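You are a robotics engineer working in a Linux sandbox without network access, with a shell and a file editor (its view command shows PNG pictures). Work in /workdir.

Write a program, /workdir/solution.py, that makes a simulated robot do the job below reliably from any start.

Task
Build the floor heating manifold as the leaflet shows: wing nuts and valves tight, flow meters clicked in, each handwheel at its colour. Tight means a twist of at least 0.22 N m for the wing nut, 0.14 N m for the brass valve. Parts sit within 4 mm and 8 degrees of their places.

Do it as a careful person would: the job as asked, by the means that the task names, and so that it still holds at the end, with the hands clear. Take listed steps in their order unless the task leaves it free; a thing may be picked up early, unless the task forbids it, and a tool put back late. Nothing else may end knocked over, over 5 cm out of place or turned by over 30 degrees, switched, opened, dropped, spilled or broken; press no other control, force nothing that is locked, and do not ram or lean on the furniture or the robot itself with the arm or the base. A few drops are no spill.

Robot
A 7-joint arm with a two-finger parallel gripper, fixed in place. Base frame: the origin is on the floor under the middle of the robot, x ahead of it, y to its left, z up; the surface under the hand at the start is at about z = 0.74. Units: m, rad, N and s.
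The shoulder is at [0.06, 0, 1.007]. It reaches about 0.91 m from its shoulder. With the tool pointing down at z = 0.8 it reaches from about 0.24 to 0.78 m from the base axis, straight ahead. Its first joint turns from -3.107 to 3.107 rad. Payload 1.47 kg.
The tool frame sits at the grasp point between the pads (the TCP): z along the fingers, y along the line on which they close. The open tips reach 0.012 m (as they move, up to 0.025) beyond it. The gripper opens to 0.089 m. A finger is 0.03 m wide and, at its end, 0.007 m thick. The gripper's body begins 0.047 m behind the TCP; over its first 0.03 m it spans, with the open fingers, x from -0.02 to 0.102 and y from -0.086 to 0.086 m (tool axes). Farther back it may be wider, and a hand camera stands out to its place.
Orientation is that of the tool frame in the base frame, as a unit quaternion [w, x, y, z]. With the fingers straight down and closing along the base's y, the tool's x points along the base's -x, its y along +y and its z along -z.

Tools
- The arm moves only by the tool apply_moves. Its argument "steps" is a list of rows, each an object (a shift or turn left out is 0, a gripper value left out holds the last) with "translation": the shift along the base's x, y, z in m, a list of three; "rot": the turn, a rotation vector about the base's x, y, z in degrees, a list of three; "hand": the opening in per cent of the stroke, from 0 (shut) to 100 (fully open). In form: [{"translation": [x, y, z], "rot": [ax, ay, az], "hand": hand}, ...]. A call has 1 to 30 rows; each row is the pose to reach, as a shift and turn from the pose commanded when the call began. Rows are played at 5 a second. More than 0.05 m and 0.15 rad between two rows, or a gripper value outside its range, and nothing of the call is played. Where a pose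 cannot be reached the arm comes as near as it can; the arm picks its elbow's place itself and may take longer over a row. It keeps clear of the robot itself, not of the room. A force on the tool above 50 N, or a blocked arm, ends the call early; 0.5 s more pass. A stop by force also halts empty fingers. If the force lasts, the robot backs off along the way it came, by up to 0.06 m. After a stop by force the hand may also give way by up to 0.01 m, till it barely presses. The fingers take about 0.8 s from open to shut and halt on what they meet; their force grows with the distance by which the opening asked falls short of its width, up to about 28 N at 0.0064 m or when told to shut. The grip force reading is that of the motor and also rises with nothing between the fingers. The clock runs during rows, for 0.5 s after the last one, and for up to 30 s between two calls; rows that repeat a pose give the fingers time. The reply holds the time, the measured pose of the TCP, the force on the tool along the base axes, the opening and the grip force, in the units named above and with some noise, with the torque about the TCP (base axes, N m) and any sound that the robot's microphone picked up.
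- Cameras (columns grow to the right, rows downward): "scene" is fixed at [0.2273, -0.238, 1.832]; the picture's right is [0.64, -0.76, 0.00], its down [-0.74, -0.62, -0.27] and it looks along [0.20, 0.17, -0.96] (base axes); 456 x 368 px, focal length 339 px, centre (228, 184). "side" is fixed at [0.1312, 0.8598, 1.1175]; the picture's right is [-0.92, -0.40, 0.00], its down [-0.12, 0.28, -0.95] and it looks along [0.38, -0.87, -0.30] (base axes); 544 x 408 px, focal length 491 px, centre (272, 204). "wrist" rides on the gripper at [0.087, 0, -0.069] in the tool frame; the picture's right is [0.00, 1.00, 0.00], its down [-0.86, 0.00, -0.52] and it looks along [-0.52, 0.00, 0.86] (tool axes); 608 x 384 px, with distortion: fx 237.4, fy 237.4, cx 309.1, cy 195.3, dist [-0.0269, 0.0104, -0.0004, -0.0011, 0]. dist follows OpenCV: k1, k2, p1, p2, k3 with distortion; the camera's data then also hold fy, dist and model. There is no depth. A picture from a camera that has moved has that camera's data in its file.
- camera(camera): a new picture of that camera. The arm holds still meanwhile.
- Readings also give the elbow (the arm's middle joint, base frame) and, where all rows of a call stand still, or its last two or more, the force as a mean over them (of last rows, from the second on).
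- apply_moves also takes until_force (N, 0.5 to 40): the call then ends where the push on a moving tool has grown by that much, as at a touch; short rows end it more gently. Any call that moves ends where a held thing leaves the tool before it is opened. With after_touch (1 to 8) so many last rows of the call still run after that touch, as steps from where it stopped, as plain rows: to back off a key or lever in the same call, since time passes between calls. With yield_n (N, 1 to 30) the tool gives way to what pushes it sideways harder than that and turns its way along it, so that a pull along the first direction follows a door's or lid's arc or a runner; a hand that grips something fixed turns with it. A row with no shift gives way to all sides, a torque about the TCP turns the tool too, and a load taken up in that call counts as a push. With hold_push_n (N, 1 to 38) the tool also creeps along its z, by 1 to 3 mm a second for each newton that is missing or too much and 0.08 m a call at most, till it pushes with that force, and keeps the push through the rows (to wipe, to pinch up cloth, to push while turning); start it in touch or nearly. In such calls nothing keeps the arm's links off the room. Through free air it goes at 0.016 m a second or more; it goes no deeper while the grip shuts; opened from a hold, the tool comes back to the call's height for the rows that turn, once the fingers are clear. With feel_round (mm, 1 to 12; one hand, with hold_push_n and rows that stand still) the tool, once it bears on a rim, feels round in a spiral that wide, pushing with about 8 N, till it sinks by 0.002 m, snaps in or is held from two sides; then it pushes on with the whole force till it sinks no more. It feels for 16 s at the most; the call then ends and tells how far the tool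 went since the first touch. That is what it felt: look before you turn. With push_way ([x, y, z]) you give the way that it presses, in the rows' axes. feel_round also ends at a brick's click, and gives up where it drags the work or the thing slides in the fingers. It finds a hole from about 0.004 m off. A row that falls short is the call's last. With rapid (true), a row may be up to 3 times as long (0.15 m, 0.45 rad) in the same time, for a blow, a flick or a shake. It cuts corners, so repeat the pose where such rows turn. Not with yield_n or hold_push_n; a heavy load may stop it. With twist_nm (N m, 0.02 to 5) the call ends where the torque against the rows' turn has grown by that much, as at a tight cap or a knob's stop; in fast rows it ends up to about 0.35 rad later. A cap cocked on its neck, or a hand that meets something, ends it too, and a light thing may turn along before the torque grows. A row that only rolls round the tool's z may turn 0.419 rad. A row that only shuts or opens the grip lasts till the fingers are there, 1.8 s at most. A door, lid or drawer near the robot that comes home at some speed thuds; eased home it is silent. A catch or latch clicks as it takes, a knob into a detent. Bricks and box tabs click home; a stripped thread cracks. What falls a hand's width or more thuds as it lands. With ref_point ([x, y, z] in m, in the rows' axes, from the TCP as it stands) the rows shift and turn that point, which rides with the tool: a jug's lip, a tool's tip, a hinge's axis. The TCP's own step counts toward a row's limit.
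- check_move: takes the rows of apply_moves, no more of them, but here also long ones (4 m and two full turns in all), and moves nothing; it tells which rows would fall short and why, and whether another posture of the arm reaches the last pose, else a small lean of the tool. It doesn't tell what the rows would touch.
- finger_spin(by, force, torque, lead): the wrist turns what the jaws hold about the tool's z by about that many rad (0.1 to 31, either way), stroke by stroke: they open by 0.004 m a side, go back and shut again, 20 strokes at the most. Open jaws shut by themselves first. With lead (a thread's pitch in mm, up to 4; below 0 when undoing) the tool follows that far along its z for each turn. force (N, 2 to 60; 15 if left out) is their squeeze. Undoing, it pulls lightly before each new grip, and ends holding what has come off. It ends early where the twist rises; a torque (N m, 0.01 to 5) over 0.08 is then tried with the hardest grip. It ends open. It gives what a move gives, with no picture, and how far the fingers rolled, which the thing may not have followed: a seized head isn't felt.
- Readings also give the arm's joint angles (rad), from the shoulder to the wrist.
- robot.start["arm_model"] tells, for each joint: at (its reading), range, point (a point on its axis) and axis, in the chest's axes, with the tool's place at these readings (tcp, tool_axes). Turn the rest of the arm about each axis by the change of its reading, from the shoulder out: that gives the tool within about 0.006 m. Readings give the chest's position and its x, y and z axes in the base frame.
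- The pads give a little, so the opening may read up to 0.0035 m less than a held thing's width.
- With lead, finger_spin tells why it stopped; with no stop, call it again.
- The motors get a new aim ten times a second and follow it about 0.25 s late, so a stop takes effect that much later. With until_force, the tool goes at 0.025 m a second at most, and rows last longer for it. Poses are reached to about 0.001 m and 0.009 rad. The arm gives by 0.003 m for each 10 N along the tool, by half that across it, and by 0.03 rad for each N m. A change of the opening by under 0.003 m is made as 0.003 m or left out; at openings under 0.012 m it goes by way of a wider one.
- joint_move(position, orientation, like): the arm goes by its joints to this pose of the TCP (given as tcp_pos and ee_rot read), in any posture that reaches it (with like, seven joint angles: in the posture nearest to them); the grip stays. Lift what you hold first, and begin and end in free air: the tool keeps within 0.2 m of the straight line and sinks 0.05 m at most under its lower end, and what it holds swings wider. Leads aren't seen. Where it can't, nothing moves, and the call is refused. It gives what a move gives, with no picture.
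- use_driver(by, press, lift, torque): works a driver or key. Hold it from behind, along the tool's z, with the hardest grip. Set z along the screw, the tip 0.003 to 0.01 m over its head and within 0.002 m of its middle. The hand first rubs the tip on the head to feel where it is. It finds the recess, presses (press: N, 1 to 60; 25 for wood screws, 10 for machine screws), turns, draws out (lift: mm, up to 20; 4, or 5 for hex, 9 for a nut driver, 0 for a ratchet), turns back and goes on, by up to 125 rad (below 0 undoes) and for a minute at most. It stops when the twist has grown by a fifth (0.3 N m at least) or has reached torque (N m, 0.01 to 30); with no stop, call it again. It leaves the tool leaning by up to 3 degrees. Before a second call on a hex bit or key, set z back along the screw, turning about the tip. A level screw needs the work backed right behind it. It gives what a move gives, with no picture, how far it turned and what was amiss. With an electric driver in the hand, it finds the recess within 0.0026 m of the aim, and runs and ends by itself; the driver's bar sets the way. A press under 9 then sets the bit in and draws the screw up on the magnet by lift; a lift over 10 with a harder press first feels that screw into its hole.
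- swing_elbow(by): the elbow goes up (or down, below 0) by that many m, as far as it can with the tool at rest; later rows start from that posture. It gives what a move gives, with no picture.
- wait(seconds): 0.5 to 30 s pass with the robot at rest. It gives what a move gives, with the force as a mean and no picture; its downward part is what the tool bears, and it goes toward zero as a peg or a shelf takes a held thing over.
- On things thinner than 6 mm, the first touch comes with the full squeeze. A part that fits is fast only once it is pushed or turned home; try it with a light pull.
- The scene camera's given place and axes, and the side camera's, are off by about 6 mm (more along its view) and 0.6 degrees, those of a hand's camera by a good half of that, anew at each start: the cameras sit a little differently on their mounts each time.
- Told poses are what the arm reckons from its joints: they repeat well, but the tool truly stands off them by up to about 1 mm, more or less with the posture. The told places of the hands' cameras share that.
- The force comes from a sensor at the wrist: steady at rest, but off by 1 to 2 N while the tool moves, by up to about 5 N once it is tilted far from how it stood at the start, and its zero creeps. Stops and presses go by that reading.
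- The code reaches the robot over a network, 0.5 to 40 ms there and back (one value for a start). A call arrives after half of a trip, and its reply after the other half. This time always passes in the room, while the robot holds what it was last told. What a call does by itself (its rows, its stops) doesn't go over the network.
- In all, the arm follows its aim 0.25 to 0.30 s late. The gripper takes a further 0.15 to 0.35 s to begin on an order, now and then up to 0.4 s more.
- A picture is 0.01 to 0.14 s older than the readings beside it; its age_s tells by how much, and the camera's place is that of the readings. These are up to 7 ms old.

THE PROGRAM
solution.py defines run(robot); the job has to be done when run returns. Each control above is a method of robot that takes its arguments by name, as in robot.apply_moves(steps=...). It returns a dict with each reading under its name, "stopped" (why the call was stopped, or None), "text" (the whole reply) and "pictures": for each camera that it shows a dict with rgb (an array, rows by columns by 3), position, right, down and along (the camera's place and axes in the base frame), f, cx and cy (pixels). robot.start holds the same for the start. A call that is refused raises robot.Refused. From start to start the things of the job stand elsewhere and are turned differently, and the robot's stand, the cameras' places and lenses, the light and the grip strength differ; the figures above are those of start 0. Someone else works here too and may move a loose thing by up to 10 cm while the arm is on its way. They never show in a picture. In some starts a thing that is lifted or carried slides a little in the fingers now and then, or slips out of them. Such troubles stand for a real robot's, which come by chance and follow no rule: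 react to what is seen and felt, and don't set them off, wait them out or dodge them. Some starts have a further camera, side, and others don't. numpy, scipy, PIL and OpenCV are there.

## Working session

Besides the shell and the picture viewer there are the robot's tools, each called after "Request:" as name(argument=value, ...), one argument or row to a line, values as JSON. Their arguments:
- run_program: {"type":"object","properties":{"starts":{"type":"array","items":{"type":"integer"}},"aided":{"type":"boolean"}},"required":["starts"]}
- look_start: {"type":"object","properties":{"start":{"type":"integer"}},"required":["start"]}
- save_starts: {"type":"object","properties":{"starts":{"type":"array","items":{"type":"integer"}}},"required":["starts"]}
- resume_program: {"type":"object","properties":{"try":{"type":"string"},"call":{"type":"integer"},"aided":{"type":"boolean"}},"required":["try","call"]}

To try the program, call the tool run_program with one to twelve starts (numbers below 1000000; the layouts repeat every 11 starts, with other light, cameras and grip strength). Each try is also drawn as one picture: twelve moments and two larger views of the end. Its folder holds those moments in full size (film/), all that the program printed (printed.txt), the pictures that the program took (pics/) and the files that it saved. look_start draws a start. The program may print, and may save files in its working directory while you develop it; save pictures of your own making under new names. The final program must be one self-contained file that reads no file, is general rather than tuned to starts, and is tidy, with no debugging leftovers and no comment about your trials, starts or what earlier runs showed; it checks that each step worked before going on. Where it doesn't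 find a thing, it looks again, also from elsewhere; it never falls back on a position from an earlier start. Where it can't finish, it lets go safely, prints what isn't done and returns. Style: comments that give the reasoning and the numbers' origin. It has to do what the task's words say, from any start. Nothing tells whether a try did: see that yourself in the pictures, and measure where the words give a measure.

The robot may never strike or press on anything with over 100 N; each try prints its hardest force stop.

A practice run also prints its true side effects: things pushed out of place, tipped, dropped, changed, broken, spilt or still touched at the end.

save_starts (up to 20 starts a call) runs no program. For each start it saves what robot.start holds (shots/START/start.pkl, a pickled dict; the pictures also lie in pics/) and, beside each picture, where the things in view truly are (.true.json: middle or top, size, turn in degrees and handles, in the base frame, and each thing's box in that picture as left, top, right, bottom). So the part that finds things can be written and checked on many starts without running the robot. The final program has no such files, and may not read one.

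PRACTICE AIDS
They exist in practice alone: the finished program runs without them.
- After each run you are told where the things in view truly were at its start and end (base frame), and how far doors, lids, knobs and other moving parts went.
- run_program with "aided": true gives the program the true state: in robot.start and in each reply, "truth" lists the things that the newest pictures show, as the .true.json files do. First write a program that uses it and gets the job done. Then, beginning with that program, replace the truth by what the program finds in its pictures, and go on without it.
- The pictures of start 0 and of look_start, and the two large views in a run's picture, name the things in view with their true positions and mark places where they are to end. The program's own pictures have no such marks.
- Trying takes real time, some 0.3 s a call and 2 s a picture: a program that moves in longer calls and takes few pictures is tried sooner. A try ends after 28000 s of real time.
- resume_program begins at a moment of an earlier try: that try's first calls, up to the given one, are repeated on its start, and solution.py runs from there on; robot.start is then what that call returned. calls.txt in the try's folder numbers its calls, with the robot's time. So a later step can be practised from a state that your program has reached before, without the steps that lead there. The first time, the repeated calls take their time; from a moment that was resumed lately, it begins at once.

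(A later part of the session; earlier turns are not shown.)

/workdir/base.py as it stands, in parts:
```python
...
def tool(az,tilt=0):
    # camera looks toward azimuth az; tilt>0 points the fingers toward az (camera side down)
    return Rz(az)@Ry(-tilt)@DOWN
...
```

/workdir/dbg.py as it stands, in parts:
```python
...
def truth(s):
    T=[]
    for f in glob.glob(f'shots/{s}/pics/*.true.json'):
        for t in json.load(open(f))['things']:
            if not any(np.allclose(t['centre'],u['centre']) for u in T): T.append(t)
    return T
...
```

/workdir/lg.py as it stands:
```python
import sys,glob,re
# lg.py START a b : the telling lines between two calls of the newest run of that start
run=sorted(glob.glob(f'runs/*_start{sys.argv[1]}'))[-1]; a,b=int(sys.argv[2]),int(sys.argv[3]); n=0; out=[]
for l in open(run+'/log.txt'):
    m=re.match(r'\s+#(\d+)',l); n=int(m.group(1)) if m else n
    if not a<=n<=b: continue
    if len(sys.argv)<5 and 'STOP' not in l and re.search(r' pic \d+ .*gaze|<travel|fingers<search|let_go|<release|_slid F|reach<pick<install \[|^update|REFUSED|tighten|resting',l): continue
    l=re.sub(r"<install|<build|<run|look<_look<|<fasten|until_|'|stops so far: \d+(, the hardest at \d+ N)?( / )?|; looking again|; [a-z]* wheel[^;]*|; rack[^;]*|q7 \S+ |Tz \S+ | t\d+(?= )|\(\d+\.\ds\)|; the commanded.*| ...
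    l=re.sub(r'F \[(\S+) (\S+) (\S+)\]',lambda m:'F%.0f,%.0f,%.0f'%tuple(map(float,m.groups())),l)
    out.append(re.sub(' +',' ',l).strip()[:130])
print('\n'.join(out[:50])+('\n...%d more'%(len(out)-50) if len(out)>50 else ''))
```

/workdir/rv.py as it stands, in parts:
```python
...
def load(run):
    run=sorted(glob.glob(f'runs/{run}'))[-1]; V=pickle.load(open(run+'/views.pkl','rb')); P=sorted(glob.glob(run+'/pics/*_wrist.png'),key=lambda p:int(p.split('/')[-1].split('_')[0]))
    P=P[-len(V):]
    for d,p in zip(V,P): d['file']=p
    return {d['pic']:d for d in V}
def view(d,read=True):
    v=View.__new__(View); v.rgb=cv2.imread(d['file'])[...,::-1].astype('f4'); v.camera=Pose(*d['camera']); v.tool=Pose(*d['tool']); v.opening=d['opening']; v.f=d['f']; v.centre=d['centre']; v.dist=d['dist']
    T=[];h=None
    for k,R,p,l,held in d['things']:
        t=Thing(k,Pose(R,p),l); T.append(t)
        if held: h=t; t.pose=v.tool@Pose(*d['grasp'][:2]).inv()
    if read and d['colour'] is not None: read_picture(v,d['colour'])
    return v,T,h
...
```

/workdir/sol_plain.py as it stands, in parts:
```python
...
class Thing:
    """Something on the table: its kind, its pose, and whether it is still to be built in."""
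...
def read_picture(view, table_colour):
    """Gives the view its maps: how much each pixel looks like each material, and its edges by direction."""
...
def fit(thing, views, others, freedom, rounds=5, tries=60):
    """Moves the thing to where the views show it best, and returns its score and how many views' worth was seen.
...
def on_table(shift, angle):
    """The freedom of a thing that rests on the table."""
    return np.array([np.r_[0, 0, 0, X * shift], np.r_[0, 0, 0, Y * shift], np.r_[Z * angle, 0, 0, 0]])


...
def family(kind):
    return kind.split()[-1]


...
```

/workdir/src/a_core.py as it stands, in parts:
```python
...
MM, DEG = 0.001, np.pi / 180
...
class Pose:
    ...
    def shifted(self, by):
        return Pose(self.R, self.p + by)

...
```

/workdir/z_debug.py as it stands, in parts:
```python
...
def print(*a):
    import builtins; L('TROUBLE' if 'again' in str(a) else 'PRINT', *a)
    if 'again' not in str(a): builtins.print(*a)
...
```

```bash
cd /workdir && grep -hE "^(confirm|best|install|load_has|resting|TROUBLE)|truth in|pic " runs/020_start111/log.txt | sed -n '/DONE strap/,/DONE nut/p' | cut -c1-150 | head -40; echo; grep -hE "^(confirm|best|install|load_has|resting|TROUBLE)|truth in" runs/020_start118/log.txt | sed -n '/DONE blue/,/DONE nut/p' | cut -c1-110 | head -70
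```

```text
install DONE strap [-125.0 -0.1 66.0] tilt 0 t=149 (0.6s)
best strap [-80.1 -178.9 7.0] tilt 0 cost 0.2 w 22.0 open 36.0 build (0.0s)
  #85 pic 19 look<_look<confirm
confirm strap [-87.4 -174.4 7.0] tilt 0 True score 0.81 seen 1.00 (0.1s)
best strap [-87.4 -174.4 7.0] tilt 0 cost 0.2 w 22.0 open 36.0 build (0.0s)
  #158 pic 20 look<_look<put_down
load_has_slid False 0.69 0.73 0.75 (0.1s)
resting_place [525.0 -135.0 9.0] tilt 0 (0.0s)
  #161 pic 21 look<_look<put_down
load_has_slid False 0.60 0.62 0.62 (0.1s)
best strap [525.1 -134.5 7.0] tilt 0 cost 0.2 w 22.0 open 36.0 build (0.0s)
  #169 pic 22 look<_look<confirm
confirm strap [527.2 -137.2 7.0] tilt 0 True score 0.85 seen 1.00 (0.1s)
best strap [527.2 -137.2 7.0] tilt 0 cost 0.2 w 22.0 open 36.0 build (0.0s)
  #246 pic 23 look<_look<put_down
load_has_slid False 0.68 0.78 0.80 (0.1s)
resting_place [525.0 -135.0 9.0] tilt 0 (0.0s)
  #249 pic 24 look<_look<put_down
load_has_slid False 0.64 0.74 0.76 (0.1s)
best strap [524.8 -135.5 7.0] tilt 0 cost 0.2 w 22.0 open 36.0 build (0.0s)
  #257 pic 25 look<_look<confirm
confirm strap [516.8 -126.4 7.0] tilt 0 True score 0.96 seen 1.00 (0.1s)
best strap [516.8 -126.4 7.0] tilt 0 cost 0.2 w 22.0 open 36.0 build (0.0s)
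  #331 pic 26 look<_look<put_down
     truth in tool [10.3 -1.0 -0.2] tilt 0 believed 0
load_has_slid False 0.73 0.84 0.84 (0.1s)
resting_place [525.0 -135.0 9.0] tilt 0 (0.0s)
  #334 pic 27 look<_look<put_down
     truth in tool [11.0 0.6 0.0] tilt 0 believed 0
load_has_slid False 0.68 0.78 0.80 (0.1s)
best strap [524.6 -133.8 7.0] tilt 0 cost 0.2 w 22.0 open 36.0 build (0.0s)
  #342 pic 28 look<_look<confirm
confirm strap [518.7 -127.9 7.0] tilt 0 True score 1.24 seen 1.00 (0.1s)
best strap [518.7 -127.9 7.0] tilt 0 cost 0.2 w 22.0 open 36.0 build (0.0s)
  #355 pic 29 look<_look<confirm
confirm strap [125.3 -0.2 66.0] tilt 0 True score 0.98 seen 1.00 (0.1s)
install DONE strap [125.3 -0.2 66.0] tilt 0 t=542 (3.2s)
best nut [331.3 -204.3 8.0] tilt 90 cost 13.0 w 42.0 open 56.0 stand (0.3s)
  #359 pic 30 look<_look<confirm
confirm nut [331.4 -203.3 8.0] tilt 90 True score 0.97 seen 1.00 (0.1s)

install DONE blue bar [-6.9 -57.8 54.0] tilt 0 t=114 (0.5s)
best strap [113.1 -170.2 7.0] tilt 0 cost 0.2 w 22.0 open 36.0 build (0.1s)
confirm strap [111.5 -170.6 7.0] tilt 0 True score 1.20 seen 1.00 (0.1s)
best strap [111.5 -170.6 7.0] tilt 0 cost 0.2 w 22.0 open 36.0 build (0.0s)
load_has_slid False 0.57 0.66 0.62 (0.1s)
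resting_place [625.0 -135.0 9.0] tilt 0 (0.0s)
load_has_slid False 0.43 0.46 0.46 (0.1s)
best strap [-62.3 -163.5 7.0] tilt 0 cost 0.2 w 22.0 open 36.0 build (0.1s)
confirm strap [-63.3 -164.3 7.0] tilt 0 True score 1.19 seen 1.00 (0.1s)
best strap [-63.3 -164.3 7.0] tilt 0 cost 0.2 w 22.0 open 36.0 build (0.0s)
confirm strap [-124.2 -1.6 66.0] tilt 0 True score 1.02 seen 1.00 (0.1s)
install DONE strap [-124.2 -1.6 66.0] tilt 0 t=280 (1.7s)
best strap [625.0 -134.9 7.0] tilt 0 cost 0.2 w 22.0 open 36.0 build (0.0s)
confirm strap [627.3 -140.3 7.0] tilt 0 True score 0.63 seen 1.00 (0.1s)
best strap [627.3 -140.3 7.0] tilt 0 cost 0.2 w 22.0 open 36.0 build (0.0s)
load_has_slid False 0.53 0.59 0.60 (0.1s)
resting_place [625.0 -135.0 9.0] tilt 0 (0.0s)
load_has_slid False 0.53 0.59 0.62 (0.1s)
best strap [626.2 -135.6 7.0] tilt 0 cost 0.2 w 22.0 open 36.0 build (0.0s)
confirm strap [622.0 -133.3 7.0] tilt 0 True score 0.66 seen 1.00 (0.1s)
best strap [622.0 -133.3 7.0] tilt 0 cost 0.2 w 22.0 open 36.0 build (0.0s)
load_has_slid False 0.50 0.55 0.57 (0.1s)
resting_place [625.0 -135.0 9.0] tilt 0 (0.0s)
load_has_slid False 0.67 0.69 0.70 (0.1s)
best strap [625.6 -134.2 7.0] tilt 0 cost 0.2 w 22.0 open 36.0 build (0.0s)
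confirm strap [623.9 -133.4 7.0] tilt 0 True score 0.73 seen 1.00 (0.1s)
best strap [623.9 -133.4 7.0] tilt 0 cost 0.2 w 22.0 open 36.0 build (0.0s)
load_has_slid False 0.53 0.58 0.60 (0.1s)
resting_place [625.0 -135.0 9.0] tilt 0 (0.0s)
load_has_slid False 0.68 0.69 0.69 (0.1s)
best strap [625.5 -133.7 7.0] tilt 0 cost 0.2 w 22.0 open 36.0 build (0.0s)
confirm strap [623.1 -131.2 7.0] tilt 0 True score 0.75 seen 1.00 (0.1s)
best strap [623.1 -131.2 7.0] tilt 0 cost 0.2 w 22.0 open 36.0 build (0.0s)
load_has_slid False 0.51 0.57 0.58 (0.1s)
resting_place [625.0 -135.0 9.0] tilt 0 (0.0s)
load_has_slid False 0.60 0.64 0.65 (0.1s)
best strap [625.6 -135.1 7.0] tilt 0 cost 0.2 w 22.0 open 36.0 build (0.1s)
confirm strap [621.5 -131.7 7.0] tilt 0 True score 0.75 seen 1.00 (0.1s)
best strap [621.5 -131.7 7.0] tilt 0 cost 0.2 w 22.0 open 36.0 build (0.0s)
load_has_slid False 0.43 0.52 0.53 (0.1s)
resting_place [625.0 -135.0 9.0] tilt 0 (0.0s)
load_has_slid False 0.68 0.71 0.74 (0.1s)
best strap [625.5 -135.4 7.0] tilt 0 cost 0.2 w 22.0 open 36.0 build (0.0s)
confirm strap [623.0 -133.1 7.0] tilt 0 True score 0.78 seen 1.00 (0.1s)
best strap [623.0 -133.1 7.0] tilt 0 cost 0.2 w 22.0 open 36.0 build (0.0s)
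load_has_slid False 0.43 0.55 0.57 (0.1s)
resting_place [625.0 -135.0 9.0] tilt 0 (0.0s)
load_has_slid False 0.67 0.72 0.74 (0.1s)
best strap [625.4 -134.6 7.0] tilt 0 cost 0.2 w 22.0 open 36.0 build (0.0s)
confirm strap [622.5 -130.0 7.0] tilt 0 True score 0.85 seen 1.00 (0.1s)
best strap [622.5 -130.0 7.0] tilt 0 cost 0.2 w 22.0 open 36.0 build (0.0s)
load_has_slid False 0.53 0.63 0.66 (0.1s)
resting_place [625.0 -135.0 9.0] tilt 0 (0.0s)
load_has_slid False 0.66 0.68 0.71 (0.1s)
best strap [624.8 -134.8 7.0] tilt 0 cost 0.2 w 22.0 open 36.0 build (0.0s)
confirm strap [623.8 -132.6 7.0] tilt 0 True score 0.87 seen 1.00 (0.1s)
best strap [623.8 -132.6 7.0] tilt 0 cost 0.2 w 22.0 open 36.0 build (0.0s)
load_has_slid False 0.50 0.60 0.62 (0.1s)
resting_place [625.0 -135.0 9.0] tilt 0 (0.0s)
load_has_slid False 0.77 0.79 0.79 (0.1s)
best strap [625.0 -134.5 7.0] tilt 0 cost 0.2 w 22.0 open 36.0 build (0.0s)
confirm strap [623.5 -131.4 7.0] tilt 0 True score 0.88 seen 1.00 (0.1s)
best strap [623.5 -131.4 7.0] tilt 0 cost 0.2 w 22.0 open 36.0 build (0.0s)
     truth in tool [19.1 0.0 0.3] tilt 1 believed 0
load_has_slid False 0.61 0.64 0.68 (0.1s)
resting_place [625.0 -135.0 9.0] tilt 0 (0.0s)
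     truth in tool [19.2 -0.1 -0.1] tilt 0 believed 0
load_has_slid False 0.74 0.77 0.78 (0.1s)
best strap [625.6 -134.3 7.0] tilt 0 cost 0.2 w 22.0 open 36.0 build (0.0s)
confirm strap [624.3 -132.0 7.0] tilt 0 True score 0.89 seen 1.00 (0.1s)
```

```bash
cd /workdir && cat src/d_match.py && sed -n 1,200p src/c_shapes.py | grep -n -i -A6 "strap" | head -60; cat rv2.py
```

```text
# ---------------------------------------------------------------- matching shapes to pictures

# Seen from the table's colour, each material lies along a ray in the plane of the two log colour ratios:
# its direction and spread in degrees, and the distance from which on a pixel counts as that material.
HUES = {STEEL: (128, 50, 0.12), PAPER: (128, 50, 0.12), GLASS: (95, 80, 0.09), BRASS: (-79, 22, 0.27),
        RED: (-4, 34, 0.38), BLUE: (130, 28, 0.5), YELLOW: (-88, 15, 0.5), GREEN: (-160, 35, 0.35),
        ORANGE: (-57, 22, 0.45), PURPLE: (72, 28, 0.4)}


def ramp(x):
    return np.clip(x + 0.5, 0, 1)


def read_picture(view, table_colour):
    """Gives the view its maps: how much each pixel looks like each material, and its edges by direction."""
    smooth = cv2.GaussianBlur(view.rgb, (0, 0), 0.7)
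    colour = log_colour(smooth)
    a, b = np.moveaxis(colour[..., :2] - table_colour, -1, 0)
    light = colour[..., 2] - np.median(colour[:len(colour) * 3 // 5, :, 2])
    hue, distance = np.arctan2(b, a) / DEG, np.hypot(a, b)
    looks = np.zeros((12,) + a.shape, np.float32)
    for material, (direction, spread, least) in HUES.items():
        looks[material] = ramp(2 - 2 * np.abs(wrap(hue - direction, 360)) / spread) * ramp(1.2 * (distance / least - 1))
    looks[[STEEL, PAPER, GLASS]] *= ramp(colour[..., 2] * 2 - 7.6)  # the black fingers have no colour either
    looks[[STEEL, PAPER]] *= ramp(5 - 10 * distance)
    looks[BRASS] = np.maximum(looks[BRASS], 0.6 * ramp(4 * (light - 0.7)))  # a gleam on brass is white
    looks[YELLOW] *= 0.5 + 0.5 * ramp(3 * (distance + 0.8 * light - 0.7))  # brass that strong in colour is dark
    looks[WOOD] = ramp(-14 * (a + 0.6 * b + 0.04)) * ramp(4 - 8 * distance)
    looks[TABLE] = ramp(3 - 30 * distance)
    view.looks = looks

    # The edge maps are 1 on an edge's crest however strong it is, and hold twice its normal's angle.
    gx, gy = (cv2.Sobel(np.log(smooth + 25), cv2.CV_32F, *order, scale=1 / 8) for order in ((1, 0), (0, 1)))
    xx, yy, xy = (gx * gx).sum(2), (gy * gy).sum(2), (gx * gy).sum(2)
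    crest = cv2.dilate(xx + yy, np.ones((3, 3), np.uint8)) + 0.004
    view.ridges = np.dstack([(xx - yy) / crest, 2 * xy / crest])
    return view


class Sighting:
    """What a view should show of a thing at about its pose: its faces, its edges and a rim of background."""

    def __init__(self, view, thing, others=(), most=260):
        self.view, shape, pose = view, thing.shape, thing.pose
        eye = pose.inv()(view.camera.p)

        def towards_eye(points):
            return (eye - points) / norm(eye - points, axis=1)[:, None]

        def thin(chosen, limit):
            chosen = np.flatnonzero(chosen)
            return chosen[np.linspace(0, len(chosen) - 1, min(limit, len(chosen))).astype(int)], max(1, len(chosen) / limit)

        points, normals, materials = shape.faces
        rays = towards_eye(points)
        facing = (normals * rays).sum(1)
        # Steel that mirrors the table has the table's colour.
        mirrors = (materials == STEEL) & ((2 * facing[:, None] * normals - rays) @ pose.R[2] < 0.1)
        k, share = thin((facing > 0.1) & ~mirrors, most)
        faces, face_materials, areas = points[k], materials[k], facing[k] * share * shape.spacing ** 2

        points, tangents, one, other, lengths, materials = shape.edges
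        rays = towards_eye(points)
        front_one, front_other = (one * rays).sum(1) > 0, (other * rays).sum(1) > 0
        outline = front_one != front_other
        k, share = thin(outline | (front_one & front_other & ((one * other).sum(1) < 0.6)), most)
        outward = np.cross(tangents[k], rays[k])
        lengths = lengths[k] * share * norm(outward, axis=1) * np.where(outline[k], 1, 0.6)
        outward *= (np.sign((outward * (one + other)[k]).sum(1)) / (norm(outward, axis=1) + 1e-9))[:, None]
        edges, tangents, outline = points[k], tangents[k], outline[k]
        rim = edges[outline] + outward[outline] * max(2.5 * MM, shape.spacing)

        points = np.vstack([faces, edges, rim])
        role = np.repeat([0, 1, 2], [len(faces), len(edges), len(rim)])
        seen = ~shape.hides(eye, np.where(role[:, None] == 2, 2 * points - eye, points))
        weight = np.r_[areas, lengths, lengths[outline]] * seen
        # A small piece of another material, like a band or a stem, tells more than its area.
        weight[role == 0] /= (np.bincount(face_materials, weight[role == 0], 12) + 2e-5)[face_materials] ** 0.65
        weight[role == 0] *= np.where(np.isin(face_materials, (RED, BLUE)), 2.5, 1)
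        whole = np.array([weight[role == r].sum() for r in range(3)]) + 1e-12
        seen &= view.shows(pose(points), others)
        self.share = weight[seen & (role == 1)].sum() / whole[1]
        self.points, self.role, self.weight = pose(points[seen]), role[seen], (weight / whole[role])[seen]
        self.material = np.r_[face_materials, materials[k], materials[k][outline]][seen]
        on_edge = self.points[self.role == 1]
        along = view.project(on_edge + tangents[seen[role == 1]] @ pose.R.T * MM) - view.project(on_edge)
        angle = 2 * np.arctan2(along[:, 0], -along[:, 1])
        self.normals = np.c_[np.cos(angle), np.sin(angle)]

    def scores(self, turns, shifts):
        """How well the picture agrees after each of these moves of the thing: about 1 at best, 0 for bare table."""
        if not len(self.points):
            return np.zeros(len(shifts))
        pixels = self.view.project(self.points @ turns.transpose(0, 2, 1) + shifts[:, None]).astype(np.float32)
        rows, columns = self.view.rgb.shape[:2]
        stacked = np.stack([pixels[..., 0], np.clip(pixels[..., 1], 0, rows - 1) + rows * self.material], -1)
        looks = cv2.remap(self.view.looks.reshape(-1, columns), stacked.astype(np.float32), None, cv2.INTER_LINEAR)
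        score = looks @ (self.weight * np.array([0.6, 0, -0.4])[self.role])
        if len(self.normals):
            ridges = cv2.remap(self.view.ridges, np.ascontiguousarray(pixels[:, self.role == 1]), None, cv2.INTER_LINEAR)
            score += 0.8 * (ridges * self.normals).sum(2) @ self.weight[self.role == 1]
        return score


def fit(thing, views, others, freedom, rounds=5, tries=60):
    """Moves the thing to where the views show it best, and returns its score and how many views' worth was seen.

    Each row of freedom is a turn about the thing's middle and a shift, by about as much as it may be off.
    The search draws moves at random and narrows in on the best of them."""
    sightings = [s for s in (Sighting(view, thing, others) for view in views) if s.share > 0.15]
    if not sightings:
        return 0.0, 0.0
    middle, random = thing.middle, np.random.default_rng(0)
    weights = np.array([1 / norm(s.view.camera.p - middle) for s in sightings])
    weights /= weights @ [max(s.share, 0.6) for s in sightings]

    def scores(steps):
        moves = steps @ freedom
        turns = Rotation.from_rotvec(moves[:, :3]).as_matrix()
        shifts = middle - turns @ middle + moves[:, 3:]
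        return weights @ [s.scores(turns, shifts) for s in sightings] - 0.004 * (steps ** 2).sum(1)

    mean, spread = np.zeros(len(freedom)), np.ones(len(freedom))
    for _ in range(rounds):
        steps = np.vstack([mean, mean + spread * random.standard_normal((tries, len(mean)))])
        best = steps[np.argsort(-scores(steps))[:max(4, tries // 10)]]
        rank = 1 / np.arange(1, len(best) + 1)
        mean = np.average(best, 0, rank)
        spread = 0.7 * np.sqrt(np.average((best - mean) ** 2, 0, rank)) + 0.3 * spread
    move = mean @ freedom
    thing.pose = thing.pose.turned(move[:3], middle).shifted(move[3:])
    return scores(mean[None])[0], sum(s.share for s in sightings)


def on_table(shift, angle):
    """The freedom of a thing that rests on the table."""
    return np.array([np.r_[0, 0, 0, X * shift], np.r_[0, 0, 0, Y * shift], np.r_[Z * angle, 0, 0, 0]])
120:    "strap": Shape([(box((-11, 11), (-74, 74), (0, 5)), STEEL)]
121-                   + [(box((-11, 11), ends, (-9, 0)), STEEL) for ends in ((-74, -71), (71, 74))], 3),
122-    "red bar": bar_shape(RED),
123-    "blue bar": bar_shape(BLUE),
124-    "rack": Shape([(box((-105, 105), (-52, 52), (0, 16)), WOOD)], 5),
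125-    "board": board_shape(),
126-    "leaflet": leaflet_shape(),
from rv import *
# rv2.py z|w run:pic ...
ims=[]; zoom=sys.argv[1]=='z'; C={}
for a in sys.argv[2:]:
    r,n=a.split(':'); D=C.setdefault(r,None) or load(r if '_' in r else '*_start'+r); C[r]=D
    v,T,h=view(D[int(n)],False)
    im=draw(v,[t for t in T if t.kind not in('leaflet',)],3 if zoom else 1 if len(sys.argv)>3 else 2)
    if zoom: im=cv2.resize(im[450:1050,612:1212],(400,400),interpolation=cv2.INTER_AREA)
    im=np.ascontiguousarray(im); cv2.putText(im,a.split('start')[-1]+' '+D[int(n)]['who'],(5,20),0,0.7,(0,0,255),2); ims.append(im)
c=3 if zoom else 2
stack([ims[i:i+c] for i in range(0,len(ims),c)])
```

```bash
cd /workdir && grep -nE "pic [0-9]+ .*(confirm|put_down)" runs/020_start118/log.txt | sed -n 5,14p; python3 lg.py 118 60 76; OMP_NUM_THREADS=1 python3 rv2.py w 111:19 111:20 118:17 118:18 118:19 118:22
```

```text
78:  #65 pic 17 look<_look<confirm
152:  #137 pic 18 look<_look<put_down
158:  #141 pic 19 look<_look<put_down
168:  #149 pic 20 look<_look<confirm
190:  #169 pic 21 look<_look<confirm
197:  #173 pic 22 look<_look<confirm
275:  #249 pic 23 look<_look<put_down
280:  #252 pic 24 look<_look<put_down
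290:  #260 pic 25 look<_look<confirm
372:  #340 pic 26 look<_look<put_down
#60 pic 16 confirm
confirm blue bar [-6.9 -57.8 54.0] tilt 0 True score 0.79 seen 0.81
install DONE blue bar [-6.9 -57.8 54.0] tilt 0 t=114
best strap [113.1 -170.2 7.0] tilt 0 cost 0.2 w 22.0 open 36.0 build
#61 fingers<pick<advance [-0.1 -51.6 123.6] F0,0,0 o 35.5
#65 pic 17 confirm
confirm strap [111.5 -170.6 7.0] tilt 0 True score 1.20 seen 1.00
best strap [111.5 -170.6 7.0] tilt 0 cost 0.2 w 22.0 open 36.0 build
#66 reach<pick<advance [111.4 -170.5 59.8] F0,0,0 o 35.5
#67 reach<pick<advance {force: 6} [111.6 -170.0 31.3] F0,0,0 o 35.5
#68 reach<pick<advance {force: 6} [111.2 -171.1 30.1] F0,1,0 o 35.5
#69 fingers<pick<advance [111.2 -171.1 30.1] F0,0,-0 o 22.0
#70 pick<advance [111.8 -170.9 55.5] F0,0,-1 o 22.0
#74 reach<advance [-125.0 -0.5 112.0] F0,0,-1 o 22.0
#75 press<lower {force: 2} [-125.5 -0.6 104.0] F0,-0,0 o 22.0 STOP
#76 press<lower {force: 9} [-125.7 0.4 104.0] F0,0,0 o 22.0 STOP
```

View /workdir/v/a.png

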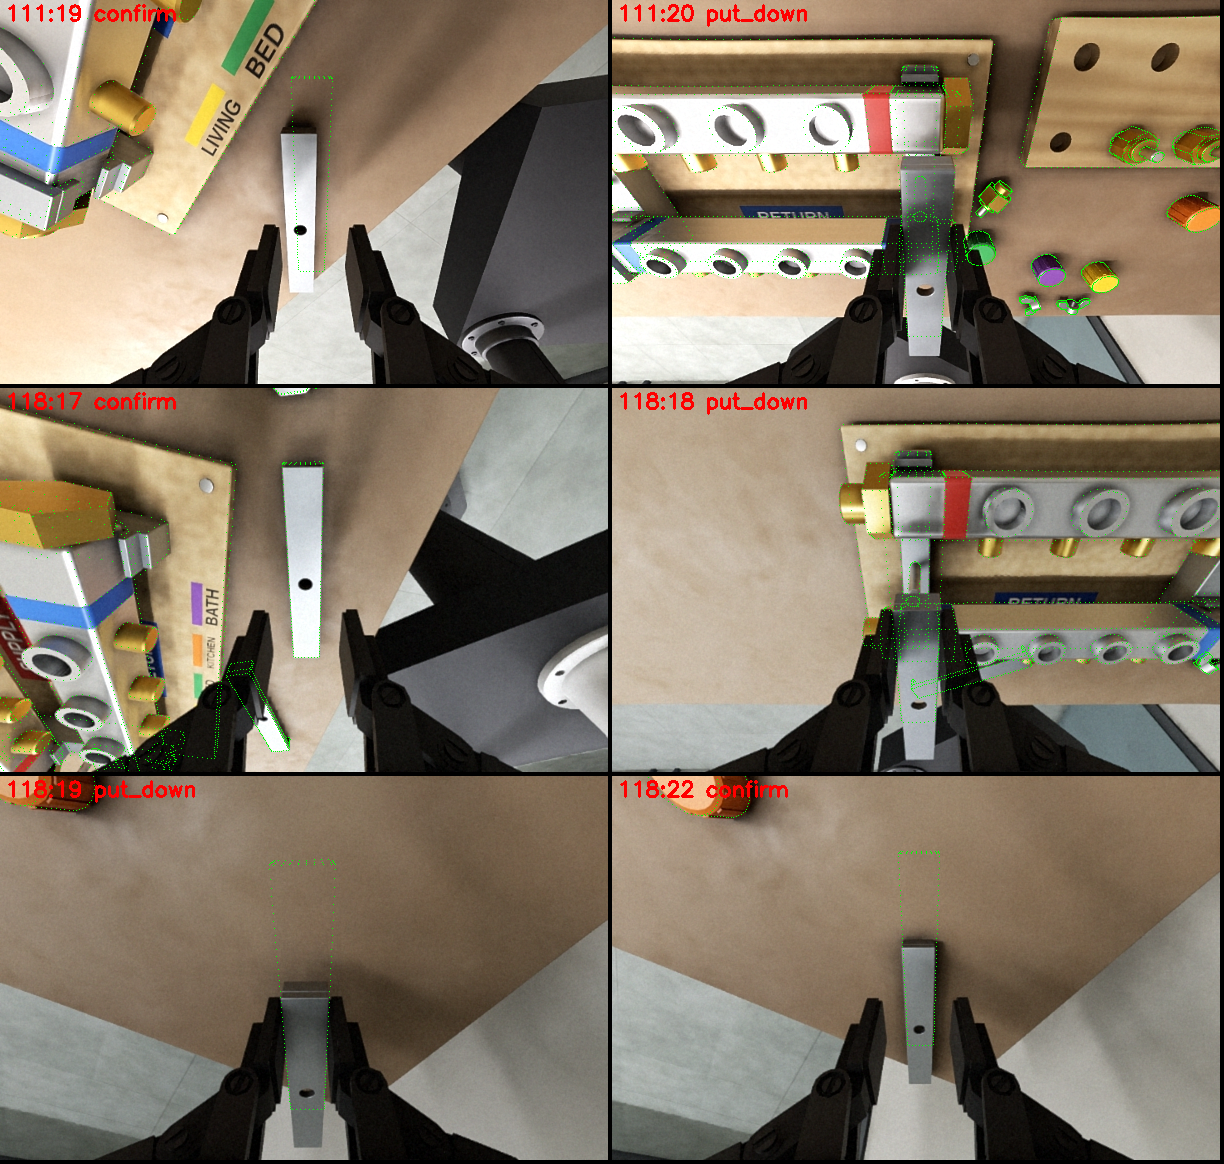

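```bash
cd /workdir && cat rv.py | head -40; cat > x13.py <<'EOF'
import pickle,sys,re,glob,numpy as np
run=glob.glob('runs/'+sys.argv[1])[0]; T=pickle.load(open(run+'/truth.pkl','rb')); last=None
for pic,tr in T:
    tr=tr['things'] if isinstance(tr,dict) else tr
    o=[(np.round(np.array(t['centre'])*1000).astype(int).tolist()) for t in tr if sys.argv[2] in t['name']]
    if int(sys.argv[3])<=pic<=int(sys.argv[4]): print(pic,o)
EOF
python3 x13.py 020_start111 strap 10 20;  python3 x13.py 020_start118 strap 15 20; for s in 116 118; do grep -B2 -A2 "limit at 50" runs/020_start$s/log.txt | cut -c1-170; done;  grep -B2 -A2 "limit at 50" runs/020_start117/log.txt | cut -c1-170; grep -B3 "limit at 50" runs/020_start115/log.txt | cut -c1-170
```

```text
from sol_plain import *
import pickle,glob,sys
from dbg import stack,draw,crop
def load(run):
    run=sorted(glob.glob(f'runs/{run}'))[-1]; V=pickle.load(open(run+'/views.pkl','rb')); P=sorted(glob.glob(run+'/pics/*_wrist.png'),key=lambda p:int(p.split('/')[-1].split('_')[0]))
    P=P[-len(V):]
    for d,p in zip(V,P): d['file']=p
    return {d['pic']:d for d in V}
def view(d,read=True):
    v=View.__new__(View); v.rgb=cv2.imread(d['file'])[...,::-1].astype('f4'); v.camera=Pose(*d['camera']); v.tool=Pose(*d['tool']); v.opening=d['opening']; v.f=d['f']; v.centre=d['centre']; v.dist=d['dist']
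    T=[];h=None
    for k,R,p,l,held in d['things']:
        t=Thing(k,Pose(R,p),l); T.append(t)
        if held: h=t; t.pose=v.tool@Pose(*d['grasp'][:2]).inv()
    if read and d['colour'] is not None: read_picture(v,d['colour'])
    return v,T,h
if __name__=='__main__':
    D=load(sys.argv[1]); ims=[]; zoom=sys.argv[2]=='z'
    for n in sys.argv[3:]:
        v,T,h=view(D[int(n)],False)
        im=draw(v,[t for t in T if t.kind not in('leaflet',)],3 if zoom else 1 if len(sys.argv)>7 else 2)
        if zoom: im=im[450:1050,612:1212]
        im=np.ascontiguousarray(im); cv2.putText(im,n+' '+D[int(n)]['who'],(5,20),0,0.7,(0,0,255),2); ims.append(im)
    c=3 if zoom or len(ims)>4 else 2
    stack([ims[i:i+c] for i in range(0,len(ims),c)])
10 [[125, 365, 747], [287, 224, 747]]
11 [[125, 365, 747], [287, 224, 747]]
12 [[125, 365, 747], [287, 224, 747]]
13 [[125, 365, 747], [287, 224, 747]]
14 [[125, 365, 747], [287, 224, 747]]
15 [[125, 365, 747], [287, 224, 747]]
16 [[125, 365, 747], [287, 224, 747]]
17 [[125, 365, 747], [287, 224, 747]]
18 [[125, 365, 747], [220, 524, 807]]
19 [[97, 377, 747], [220, 524, 807]]
20 [[380, 326, 849], [220, 524, 807]]
15 [[182, 328, 747], [302, 200, 747]]
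16 [[182, 328, 747], [302, 200, 747]]
17 [[182, 328, 747], [302, 200, 747]]
18 [[182, 328, 747], [218, 447, 849]]
19 [[182, 328, 747], [676, -192, 775]]
20 [[182, 328, 747], [676, -192, 747]]
     truth in tool [-0.3 -0.1 -0.3] tilt 0 believed 0
drift [-0.9 -0.3 0.0] score 0.90 seen 0.71 (0.1s)
  #601 t981 start_thread<fasten<advance {'until_force': 2} [-27.1 -49.7 111.2] q7 -2.13 F [0.6 0.2 -0.6] Tz -0.02 o 22.7 STOP stops so far: 1, the hardest at 50 N / stopp
  #602 t984 start_thread<fasten<advance {'hold_push_n': 4} [-26.6 -50.7 107.8] q7 2.60 F [0.2 -0.8 2.3] Tz -0.05 o 23.2  stops so far: 1, the hardest at 50 N
  #603 t986 start_thread<fasten<advance  [-26.6 -50.7 107.9] q7 2.59 F [2.9 2.7 -6.5] Tz -0.04 o 23.2  stops so far: 1, the hardest at 50 N
  #1656 t2531 reach<fasten<advance  [-24.4 -51.9 121.0] q7 -2.02 F [-0.4 0.1 0.0] Tz 0.02 o 22.7  
  #1657 t2532 reach<fasten<advance  [-25.4 -51.2 120.0] q7 -2.01 F [-0.4 -0.1 0.0] Tz 0.02 o 22.7  
  #1658 t2534 start_thread<fasten<advance {'until_force': 2} [-22.5 -49.9 111.3] q7 -2.00 F [1.2 1.8 0.0] Tz 0.01 o 23.2 STOP stops so far: 1, the hardest at 50 N / stopp
  #1659 t2538 start_thread<fasten<advance {'hold_push_n': 4} [-25.8 -49.6 108.3] q7 2.58 F [-2.3 3.3 3.4] Tz 0.04 o 22.7  stops so far: 1, the hardest at 50 N
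  #1660 t2540 start_thread<fasten<advance  [-25.8 -49.7 108.3] q7 2.58 F [1.1 7.4 -5.6] Tz 0.03 o 22.7  stops so far: 1, the hardest at 50 N
  #206 t366 reach<fasten<advance  [-125.9 -2.6 118.6] q7 -2.01 F [0.2 0.1 -0.2] Tz 0.00 o 14.9  
  #207 t370 start_thread<fasten<advance {'until_force': 2} [-125.8 -2.1 108.7] q7 -2.00 F [0.1 -0.2 0.5] Tz 0.00 o 14.9 STOP 
  #208 t372 start_thread<fasten<advance {'hold_push_n': 4} [-124.5 -1.8 107.6] [0.9 0.3 0.3 2.0 -0.1 0.8 0.2] F [2.1 -2.4 -1.0] Tz 0.02 o 15.2 STOP stops so far: 1, the h
  #209 t373 start_thread<fasten<advance  [-125.9 -1.1 113.2] q7 0.17 F [0.2 0.0 -0.6] Tz 0.00 o 15.2  stops so far: 1, the hardest at 50 N
  #210 t374 start_thread<fasten<advance  [-126.0 -1.1 117.3] q7 0.16 F [0.3 0.1 -0.2] Tz 0.00 o 15.2  stops so far: 1, the hardest at 50 N
  #776 pic 92 look<_look<fasten
drift [0.0 0.0 0.0] score 0.29 seen 0.35 (0.0s)
  #777 t1311 start_thread<fasten<advance {'until_force': 2} [75.0 -51.7 111.3] q7 -1.98 F [0.0 -0.1 0.2] Tz -0.02 o 22.8 STOP 
  #778 t1312 start_thread<fasten<advance {'hold_push_n': 4} [72.9 -52.1 110.5] [0.7 0.3 -0.0 1.9 0.0 0.9 -1.4] F [2.3 1.1 -0.9] Tz -0.01 o 23.2 STOP stops so far: 1, the 
```

```bash
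cd /workdir && for s in 116 118; do grep -m1 -B4 -A2 "stops so far" runs/020_start$s/log.txt | cut -c1-260; echo; done; python3 lg.py 117 196 260 | cut -c1-110
```

```text
  #599 t978 reach<fasten<advance  [-25.3 -51.2 120.7] q7 -2.13 F [0.6 0.1 -0.6] Tz -0.03 o 23.2  
  #600 pic 69 look<_look<fasten
     truth in tool [-0.3 -0.1 -0.3] tilt 0 believed 0
drift [-0.9 -0.3 0.0] score 0.90 seen 0.71 (0.1s)
  #601 t981 start_thread<fasten<advance {'until_force': 2} [-27.1 -49.7 111.2] q7 -2.13 F [0.6 0.2 -0.6] Tz -0.02 o 22.7 STOP stops so far: 1, the hardest at 50 N / stopped in row 11: the force on the tool passed its limit at 50 N (the readings are from after 
  #602 t984 start_thread<fasten<advance {'hold_push_n': 4} [-26.6 -50.7 107.8] q7 2.60 F [0.2 -0.8 2.3] Tz -0.05 o 23.2  stops so far: 1, the hardest at 50 N
  #603 t986 start_thread<fasten<advance  [-26.6 -50.7 107.9] q7 2.59 F [2.9 2.7 -6.5] Tz -0.04 o 23.2  stops so far: 1, the hardest at 50 N

  #1655 pic 96 look<_look<fasten
drift [-1.4 0.2 0.0] score 0.90 seen 0.63 (0.0s)
  #1656 t2531 reach<fasten<advance  [-24.4 -51.9 121.0] q7 -2.02 F [-0.4 0.1 0.0] Tz 0.02 o 22.7  
  #1657 t2532 reach<fasten<advance  [-25.4 -51.2 120.0] q7 -2.01 F [-0.4 -0.1 0.0] Tz 0.02 o 22.7  
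  #1658 t2534 start_thread<fasten<advance {'until_force': 2} [-22.5 -49.9 111.3] q7 -2.00 F [1.2 1.8 0.0] Tz 0.01 o 23.2 STOP stops so far: 1, the hardest at 50 N / stopped in row 11: the force on the tool passed its limit at 50 N (the readings are from after 
  #1659 t2538 start_thread<fasten<advance {'hold_push_n': 4} [-25.8 -49.6 108.3] q7 2.58 F [-2.3 3.3 3.4] Tz 0.04 o 22.7  stops so far: 1, the hardest at 50 N
  #1660 t2540 start_thread<fasten<advance  [-25.8 -49.7 108.3] q7 2.58 F [1.1 7.4 -5.6] Tz 0.03 o 22.7  stops so far: 1, the hardest at 50 N

#196 fasten<advance [-127.6 1.7 118.0] F0,-0,0 o 14.9
#197 reach<advance [-126.9 -0.9 119.0] F0,0,-0 o 14.9
#198 reach<advance [-127.6 -1.5 118.0] F0,0,-0 o 14.9
#199 reach<advance [-128.4 -0.8 119.0] F0,0,0 o 14.9
#200 start_thread<advance {force: 2} [-128.3 -0.4 110.1] F0,-0,0 o 14.9 STOP
#201 start_thread<advance {hold_push_n: 4} [-128.5 1.7 108.1] F2,2,4 o 15.2
#202 start_thread<advance [-127.2 0.8 109.2] F3,3,-0 o 14.9
#203 start_thread<advance [-127.9 -0.3 113.2] F0,-0,0 o 14.9
#204 start_thread<advance [-127.9 -0.7 113.3] F0,0,0 o 14.9
#205 fasten<advance [-127.6 -0.4 118.4] F0,0,-0 o 14.9
#206 reach<advance [-125.9 -2.6 118.6] F0,0,-0 o 14.9
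#207 start_thread<advance {force: 2} [-125.8 -2.1 108.7] F0,-0,0 o 14.9 STOP
#208 start_thread<advance {hold_push_n: 4} [-124.5 -1.8 107.6] [0.9 0.3 0.3 2.0 -0.1 0.8 0.2] F2,-2,-1 o 15.2 
#209 start_thread<advance [-125.9 -1.1 113.2] F0,0,-1 o 15.2
#210 start_thread<advance [-126.0 -1.1 117.3] F0,0,-0 o 15.2
#211 start_thread<advance [-126.0 -0.9 117.2] F0,0,-1 o 15.2
#212 fasten<advance [-125.8 -1.3 118.6] F0,-0,-0 o 15.2
#213 reach<advance [-123.1 -2.0 118.5] F0,0,-0 o 15.2
#214 start_thread<advance {force: 2} [-123.7 -1.6 109.0] F0,-0,1 o 15.2 STOP
#215 start_thread<advance {hold_push_n: 4} [-127.4 1.0 107.5] F0,9,2 o 14.9
#216 start_thread<advance [-127.4 1.0 107.5] F3,13,-6 o 14.9
#217 start_thread<advance [-127.3 0.9 107.5] F2,10,-1 o 14.9
```

```bash
cd /workdir && python3 lg.py 117 108 196 | grep -vE "reach<adv|fasten<adv" | cut -c1-100; grep -E "truth in|DONE" runs/020_start117/log.txt | head -12
```

```text
#109 pic 23 put_down
truth in tool [1.3 -0.0 0.9] tilt 18 believed 18
#110 put_down<advance {force: 3} [504.7 -65.2 29.2] F-0,1,1 o 41.6 STOP
best nut [499.3 -59.8 10.5] tilt 0 cost 0.1 w 16.0 open 30.0 build
#113 fingers<pick<advance [535.2 -95.3 48.2] F0,1,0 o 30.4
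#117 pic 24 confirm
confirm nut [499.8 -61.0 10.5] tilt 0 True score 0.71 seen 1.00
best nut [499.8 -61.0 10.5] tilt 0 cost 0.1 w 16.0 open 30.0 build
#118 reach<pick<advance [500.0 -61.3 57.2] F0,0,-0 o 30.4
#119 reach<pick<advance {force: 6} [499.6 -60.4 27.4] F0,0,-0 o 30.4
#120 fingers<pick<advance [499.6 -60.4 27.5] F0,0,0 o 15.6
#121 pick<advance [499.1 -60.7 52.1] F0,-0,-1 o 15.6
#126 start_thread<advance {force: 2} [-125.3 0.1 110.2] F0,-0,0 o 15.2 STOP
#127 start_thread<advance {hold_push_n: 4} [-126.1 0.1 110.3] F-0,1,3 o 15.2
#128 start_thread<advance [-124.8 0.1 113.5] F0,0,-0 o 15.2
#129 start_thread<advance [-125.0 -0.0 117.5] F0,0,-0 o 15.2
#130 start_thread<advance [-125.0 0.2 117.4] F0,0,-0 o 15.2
#133 start_thread<advance {force: 2} [-124.3 0.9 110.0] F0,0,0 o 15.2 STOP
#134 start_thread<advance {hold_push_n: 4} [-124.9 0.8 110.3] F-1,-0,4 o 15.2
#135 start_thread<advance [-124.7 0.6 112.9] F0,0,-0 o 15.2
#136 start_thread<advance [-124.7 0.7 117.6] F0,0,-0 o 15.2
#137 start_thread<advance [-124.8 0.6 117.7] F0,0,-0 o 15.2
#142 start_thread<advance {force: 2} [-126.4 1.6 110.4] F0,-0,0 o 15.2 STOP
#143 start_thread<advance {hold_push_n: 4} [-126.7 0.6 110.0] F-1,-1,5 o 15.2
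#144 start_thread<advance [-125.9 1.7 112.7] F0,0,-0 o 15.2
#145 start_thread<advance [-126.1 1.6 116.9] F0,-0,-0 o 15.2
#146 start_thread<advance [-125.9 1.3 117.0] F0,0,-0 o 15.2
#149 start_thread<advance {force: 2} [-126.8 0.1 110.1] F0,0,1 o 15.2 STOP
#150 start_thread<advance {hold_push_n: 4} [-127.7 -0.2 110.0] F-1,1,4 o 15.2
#151 start_thread<advance [-126.5 0.1 112.1] F0,0,-0 o 15.2
#152 start_thread<advance [-126.7 0.3 116.4] F0,0,-0 o 15.2
#153 start_thread<advance [-126.7 -0.2 115.8] F0,0,-0 o 15.2
#158 start_thread<advance {force: 2} [-125.9 -0.9 110.2] F0,0,0 o 15.2 STOP
#159 start_thread<advance {hold_push_n: 4} [-127.0 -1.2 110.1] F-1,1,4 o 15.2
#160 start_thread<advance [-125.6 -1.1 113.0] F0,0,-0 o 15.2
#161 start_thread<advance [-125.4 -1.3 117.1] F0,-0,-1 o 15.2
#162 start_thread<advance [-126.0 -1.3 116.7] F0,-0,-0 o 15.2
...34 more
install DONE red bar [-8.6 47.0 54.0] tilt 0 t=85 (0.5s)
install DONE blue bar [-7.4 -57.5 54.0] tilt 0 t=113 (0.5s)
install DONE strap [-124.2 -1.4 66.0] tilt 0 t=143 (0.6s)
install DONE strap [125.3 -0.9 66.0] tilt 0 t=170 (0.9s)
     truth in tool [1.6 -0.9 1.0] tilt 90 believed 90
     truth in tool [1.3 -0.0 0.9] tilt 18 believed 18
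install DONE nut [-125.0 0.0 84.5] tilt 0 t=495 (2.0s)
     truth in tool [1.3 -0.2 0.7] tilt 90 believed 90
     truth in tool [0.7 -0.7 1.7] tilt 18 believed 18
install DONE nut [125.0 0.0 84.5] tilt 0 t=658 (1.6s)
     truth in tool [-0.5 0.8 0.8] tilt 99 believed 99
     truth in tool [0.6 1.8 0.2] tilt 99 believed 99
```

```bash
cd /workdir && grep -n "class Thing" -A22 src/*.py | cut -d- -f3- | head -30; cat > x14.py <<'EOF'
from rv import *
import time
def lengthwise(thing, view, others, held):
    axis = thing.pose.R[:, np.argmax(np.ptp(thing.shape.corners, axis=0))]
    rivals = [Thing(thing.kind, thing.pose.shifted(axis * d * MM)) for d in sorted(range(-100, 101, 10), key=abs)]
    freedom = np.r_[0,0,0,axis*4*MM][None] if held else np.vstack([on_table(3*MM, 3*MM/thing.shape.radius)])
    scores = [fit(r, [view], others, freedom, rounds=3, tries=30)[0] for r in rivals]
    k=int(np.argmax(scores)); return axis, rivals[k], scores[k], scores[0], rivals[0]
for run in sorted(glob.glob('runs/019*')+glob.glob('runs/020*')):
    D=load(run[5:]); 
    if not D: continue
    T=dict(pickle.load(open(run+'/truth.pkl','rb'))); out=[]
    for n,d in D.items():
        if d['who'] in('gaze',): continue
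        v,th,h=view(d,False)
        if h is None:
            if d['who']!='confirm': continue
            c=[t for t in th if t.loose and t.kind!='rack']; h=min(c,key=lambda t:norm(t.middle-v.tool(Z*0.055))); held=False
        else: held=True
        if h.shape.radius<50*MM: continue
        read_picture(v,d['colour']); t0=time.time()
        axis,r,s,s0,r0=lengthwise(h,v,[t for t in th if t is not h and t.kind!='rack'] if not held else [],held)
        tr=T[n]; tr=tr['things'] if isinstance(tr,dict) else tr
        tt=min([t for t in tr if family(h.kind) in t['name']],key=lambda t:norm(np.array(t['centre'])-h.middle),default=None)
        if tt is None: continue
        c=np.array(tt['centre']); off=(7*MM*(h.pose.R[:,0]@axis) if 'bar' in h.kind else 0)
        e0,e=(h.middle-c)@axis/MM,(r.middle-c)@axis/MM
        if abs(e0)>3 or abs(e)>2.0: out.append('%d%s%s %.0f>%.0f (%.2f>%.2f)'%(n,h.kind[0],'H' if held else '',e0,e,s0,s))
        else: out.append('.H' if held else '.')
    print(run[5:],' '.join(out)[:420])
print(time.time()-t0)
EOF
OMP_NUM_THREADS=1 python3 x14.py
```

```text
src/c_shapes.py:154:class Thing:
    """Something on the table: its kind, its pose, and whether it is still to be built in."""

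    def __init__(self, kind, pose, loose=True):
        self.kind, self.shape, self.pose, self.loose = kind, SHAPES[kind], pose, loose

    @property
    def middle(self):
        return self.pose(self.shape.middle)

    @property
    def upright(self):
        return self.pose.R[2, 2] > np.cos(20 * DEG)
019_start100 . .H .H . . 18bH 1>-3 (0.56>0.58) .H . . .H .H .H .H .H . .H .H .H 31sH 1>-5 (0.65>0.68) .H .H .H .H .H .H 38sH -0>-2 (0.66>0.71) .H .H .H .H .H .H .H .H .H 48sH -0>2 (0.66>0.66) .H
019_start101 . .H 15rH -1>-3 (0.61>0.64) . . .H .H . . .H 23sH -0>-2 (0.87>0.87) . . .H 27sH -2>-3 (0.76>0.76) .H .H .H . .H 33sH 1>-2 (0.71>0.71) .H .H . .H 38sH -1>-3 (0.81>0.81) .H .H .H . .H 44sH -0>-2 (0.91>0.91) .
019_start102 . .H .H . . .H .H . . .H .H .H .H . .H .H . . .H 32sH -1>83 (0.62>0.63) .
019_start103 . .H .H . . .H .H . . .H .H . . .H 27sH 0>13 (0.85>0.91) .
019_start104 . .H 15rH -2>2 (0.56>0.57) 16rH -1>3 (0.54>0.57) 17rH -2>3 (0.56>0.59) 18rH -1>4 (0.55>0.57) 19rH -1>3 (0.56>0.58) 20rH -1>3 (0.56>0.59) 21rH -1>3 (0.57>0.59) 22rH -2>3 (0.59>0.60) 23rH -1>3 (0.54>0.58) 24rH -1>3 (0.55>0.56) 25rH -1>3 (0.55>0.57) 26rH -1>4 (0.55>0.58) 27rH -1>3 (0.57>0.58) 28rH -1>2 (0.58>0.61) 29rH -2>2 (0.57>0.59) 30rH -1>3 (0.61>0.66) 31rH 3>3 (0.60>0.61) 32rH 3>3 (0.58>0.59) 33rH 2>2 (0.58>0.58) 
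019_start105 13r 2>53 (0.02>0.05) . .H 19rH 1>-6 (0.57>0.62) . . .H .H . . .H .H . . .H .H . .H 34sH 1>-11 (0.58>0.61) 35sH 1>-12 (0.63>0.68) 36sH 1>-12 (0.61>0.68) 37sH 1>-11 (0.72>0.72) 38sH 1>-13 (0.62>0.64) .H 40sH -1>-3 (0.78>0.78) .H . .H 44sH -3>-2 (0.59>0.71) 45sH -3>-2 (0.61>0.69) .H .H 48s -3>-1 (1.08>1.08) .H 50sH 0>14 (0.66>0.67) .H .H .H . .H 56sH 1>15 (0.57>0.58) .H .H .H . .H 62sH 0>14 (0.58>0.61) 63sH -3>-3 (0.60>
019_start106 . .H .H . . .H .H . . .H .H 24sH -1>9 (0.78>0.81) .H . .H .H .H .H .H . .H .H .H .H . . .H .H .H .H .H .H .H .H .H .H .H .H .H .H .H
019_start107 . .H .H . . .H .H .H .H 23bH -1>-7 (0.48>0.62) 24bH -1>-7 (0.51>0.62) 25bH -1>-7 (0.49>0.63) 26bH -1>-7 (0.53>0.63) 27bH -1>-7 (0.48>0.56) 28bH -1>-7 (0.51>0.63) 29bH -1>-4 (0.49>0.61) 30bH -1>-8 (0.48>0.57) 31bH -1>-7 (0.54>0.63) 32bH -1>-7 (0.47>0.62) 33bH -1>-7 (0.45>0.58) 34bH -1>-2 (0.66>0.72) .H .H .H .H .H 40bH 0>-6 (0.57>0.65) 41bH -0>-6 (0.63>0.65) .H .H .H 45bH -1>-2 (0.47>0.55) .H 47bH -1>-6 (0.51>0.56) 48
019_start108 . .H .H . . .H .H . . .H .H .H .H .H . .H .H . . .H .H .H .H .H .H .
019_start109 . .H .H . . .H .H . . .H .H . . .H .H .H .H . .H 32sH 2>3 (0.96>0.96) .
019_start110 . .H .H . . .H .H . . .H 23sH 1>2 (0.71>0.71) .H .H .H . .H .H . 31s 2>2 (1.16>1.16) .H 33sH 3>-1 (0.70>0.70) 34sH 2>21 (0.77>0.79) 35sH 2>5 (0.84>0.84) 36sH 3>3 (0.91>0.91) . .H .H 40sH 1>2 (0.74>0.74) .H .H .
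020_start111 . . . . . . 19s -29>-1 (0.66>0.85) 20sH -26>1 (0.72>0.82) 21sH -26>0 (0.63>0.95) 22s -25>1 (0.82>1.15) 23sH -22>-2 (0.70>1.04) 24sH -23>-1 (0.64>0.95) 25s -22>-1 (0.88>1.15) 26sH -10>-1 (0.98>1.00) 27sH -11>-2 (0.90>0.94) 28s -10>-0 (1.07>1.16) .
020_start112 . . . . . . . .
020_start114 . . . . . . . .
020_start115 . . . . . . 20s 25>114 (0.03>0.09) . .
020_start116 . . . . . . . .H .H . .
020_start117 . . . . . . . .
020_start118 . . . . . 18sH -55>1 (0.59>0.83) 19sH -54>2 (0.46>1.00) . . 22s -54>-3 (0.57>0.99) 23sH -49>0 (0.53>0.94) 24sH -49>-0 (0.54>0.93) 25s -49>-1 (0.62>1.10) 26sH -45>-2 (0.51>0.85) 27sH -45>-1 (0.68>1.16) 28s -45>-2 (0.73>1.20) 29sH -43>-1 (0.55>0.92) 30sH -44>-1 (0.70>1.21) 31s -43>-1 (0.75>1.26) 32sH -39>-1 (0.53>0.85) 33sH -39>-1 (0.61>1.01) 34s -40>-1 (0.73>1.07) 35sH -34>-1 (0.44>0.67) 36sH -34>-1 (0.69>1.08) 37s -3
020_start121 . . . . 17s -1>-2 (1.08>1.08) . . .
0.6512620449066162
```

```bash
cd /workdir && cat > x15.py <<'EOF'
# things that moved on the table between two pictures although the program did not touch them
import pickle,glob,re,numpy as np
for run in sorted(glob.glob('runs/019*')+glob.glob('runs/020*')):
    T=pickle.load(open(run+'/truth.pkl','rb')); V={d['pic']:d for d in pickle.load(open(run+'/views.pkl','rb'))}
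    last={}; out=[]
    for pic,tr in T:
        tr=tr['things'] if isinstance(tr,dict) else tr
        for k,t in enumerate(tr):
            key=t.get('id',(t['name'],k if len(tr)==16 else None))
            if len(tr)!=16: continue
            c=np.array(t['centre'])
            if key in last:
                p,c0=last[key]; d=np.linalg.norm(c-c0)
                if 0.004<d<0.12 and abs(c[2]-c0[2])<0.002 and c[2]<0.78: out.append('%s %d-%d %.0f'%(t['name'].split()[-1],p,pic,d*1000))
            last[key]=pic,c
    print(run[5:],'; '.join(out)[:200])
EOF
python3 x15.py
```

```text
019_start100 
019_start101 valve 139-140 25
019_start102 
019_start103 valve 104-105 34; valve 108-109 38
019_start104 
019_start105 bar 12-13 55; bar 13-14 32; valve 159-160 20; valve 164-165 35
019_start106 strap 37-38 14
019_start107 
019_start108 
019_start109 
019_start110 nut 51-52 39; nut 54-55 39; nut 57-58 12; nut 60-61 42; nut 63-64 30; valve 133-134 38; valve 141-142 23
020_start111 strap 18-19 30; valve 77-78 38
020_start112 
020_start113 
020_start114 valve 59-60 37; valve 75-76 36
020_start115 strap 19-20 56; strap 20-21 35; meter 52-53 26
020_start116 
020_start117 handwheel 85-86 67; handwheel 85-86 23; valve 93-94 37
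020_start118 
020_start119 
020_start120 
020_start121 valve 75-76 36
```

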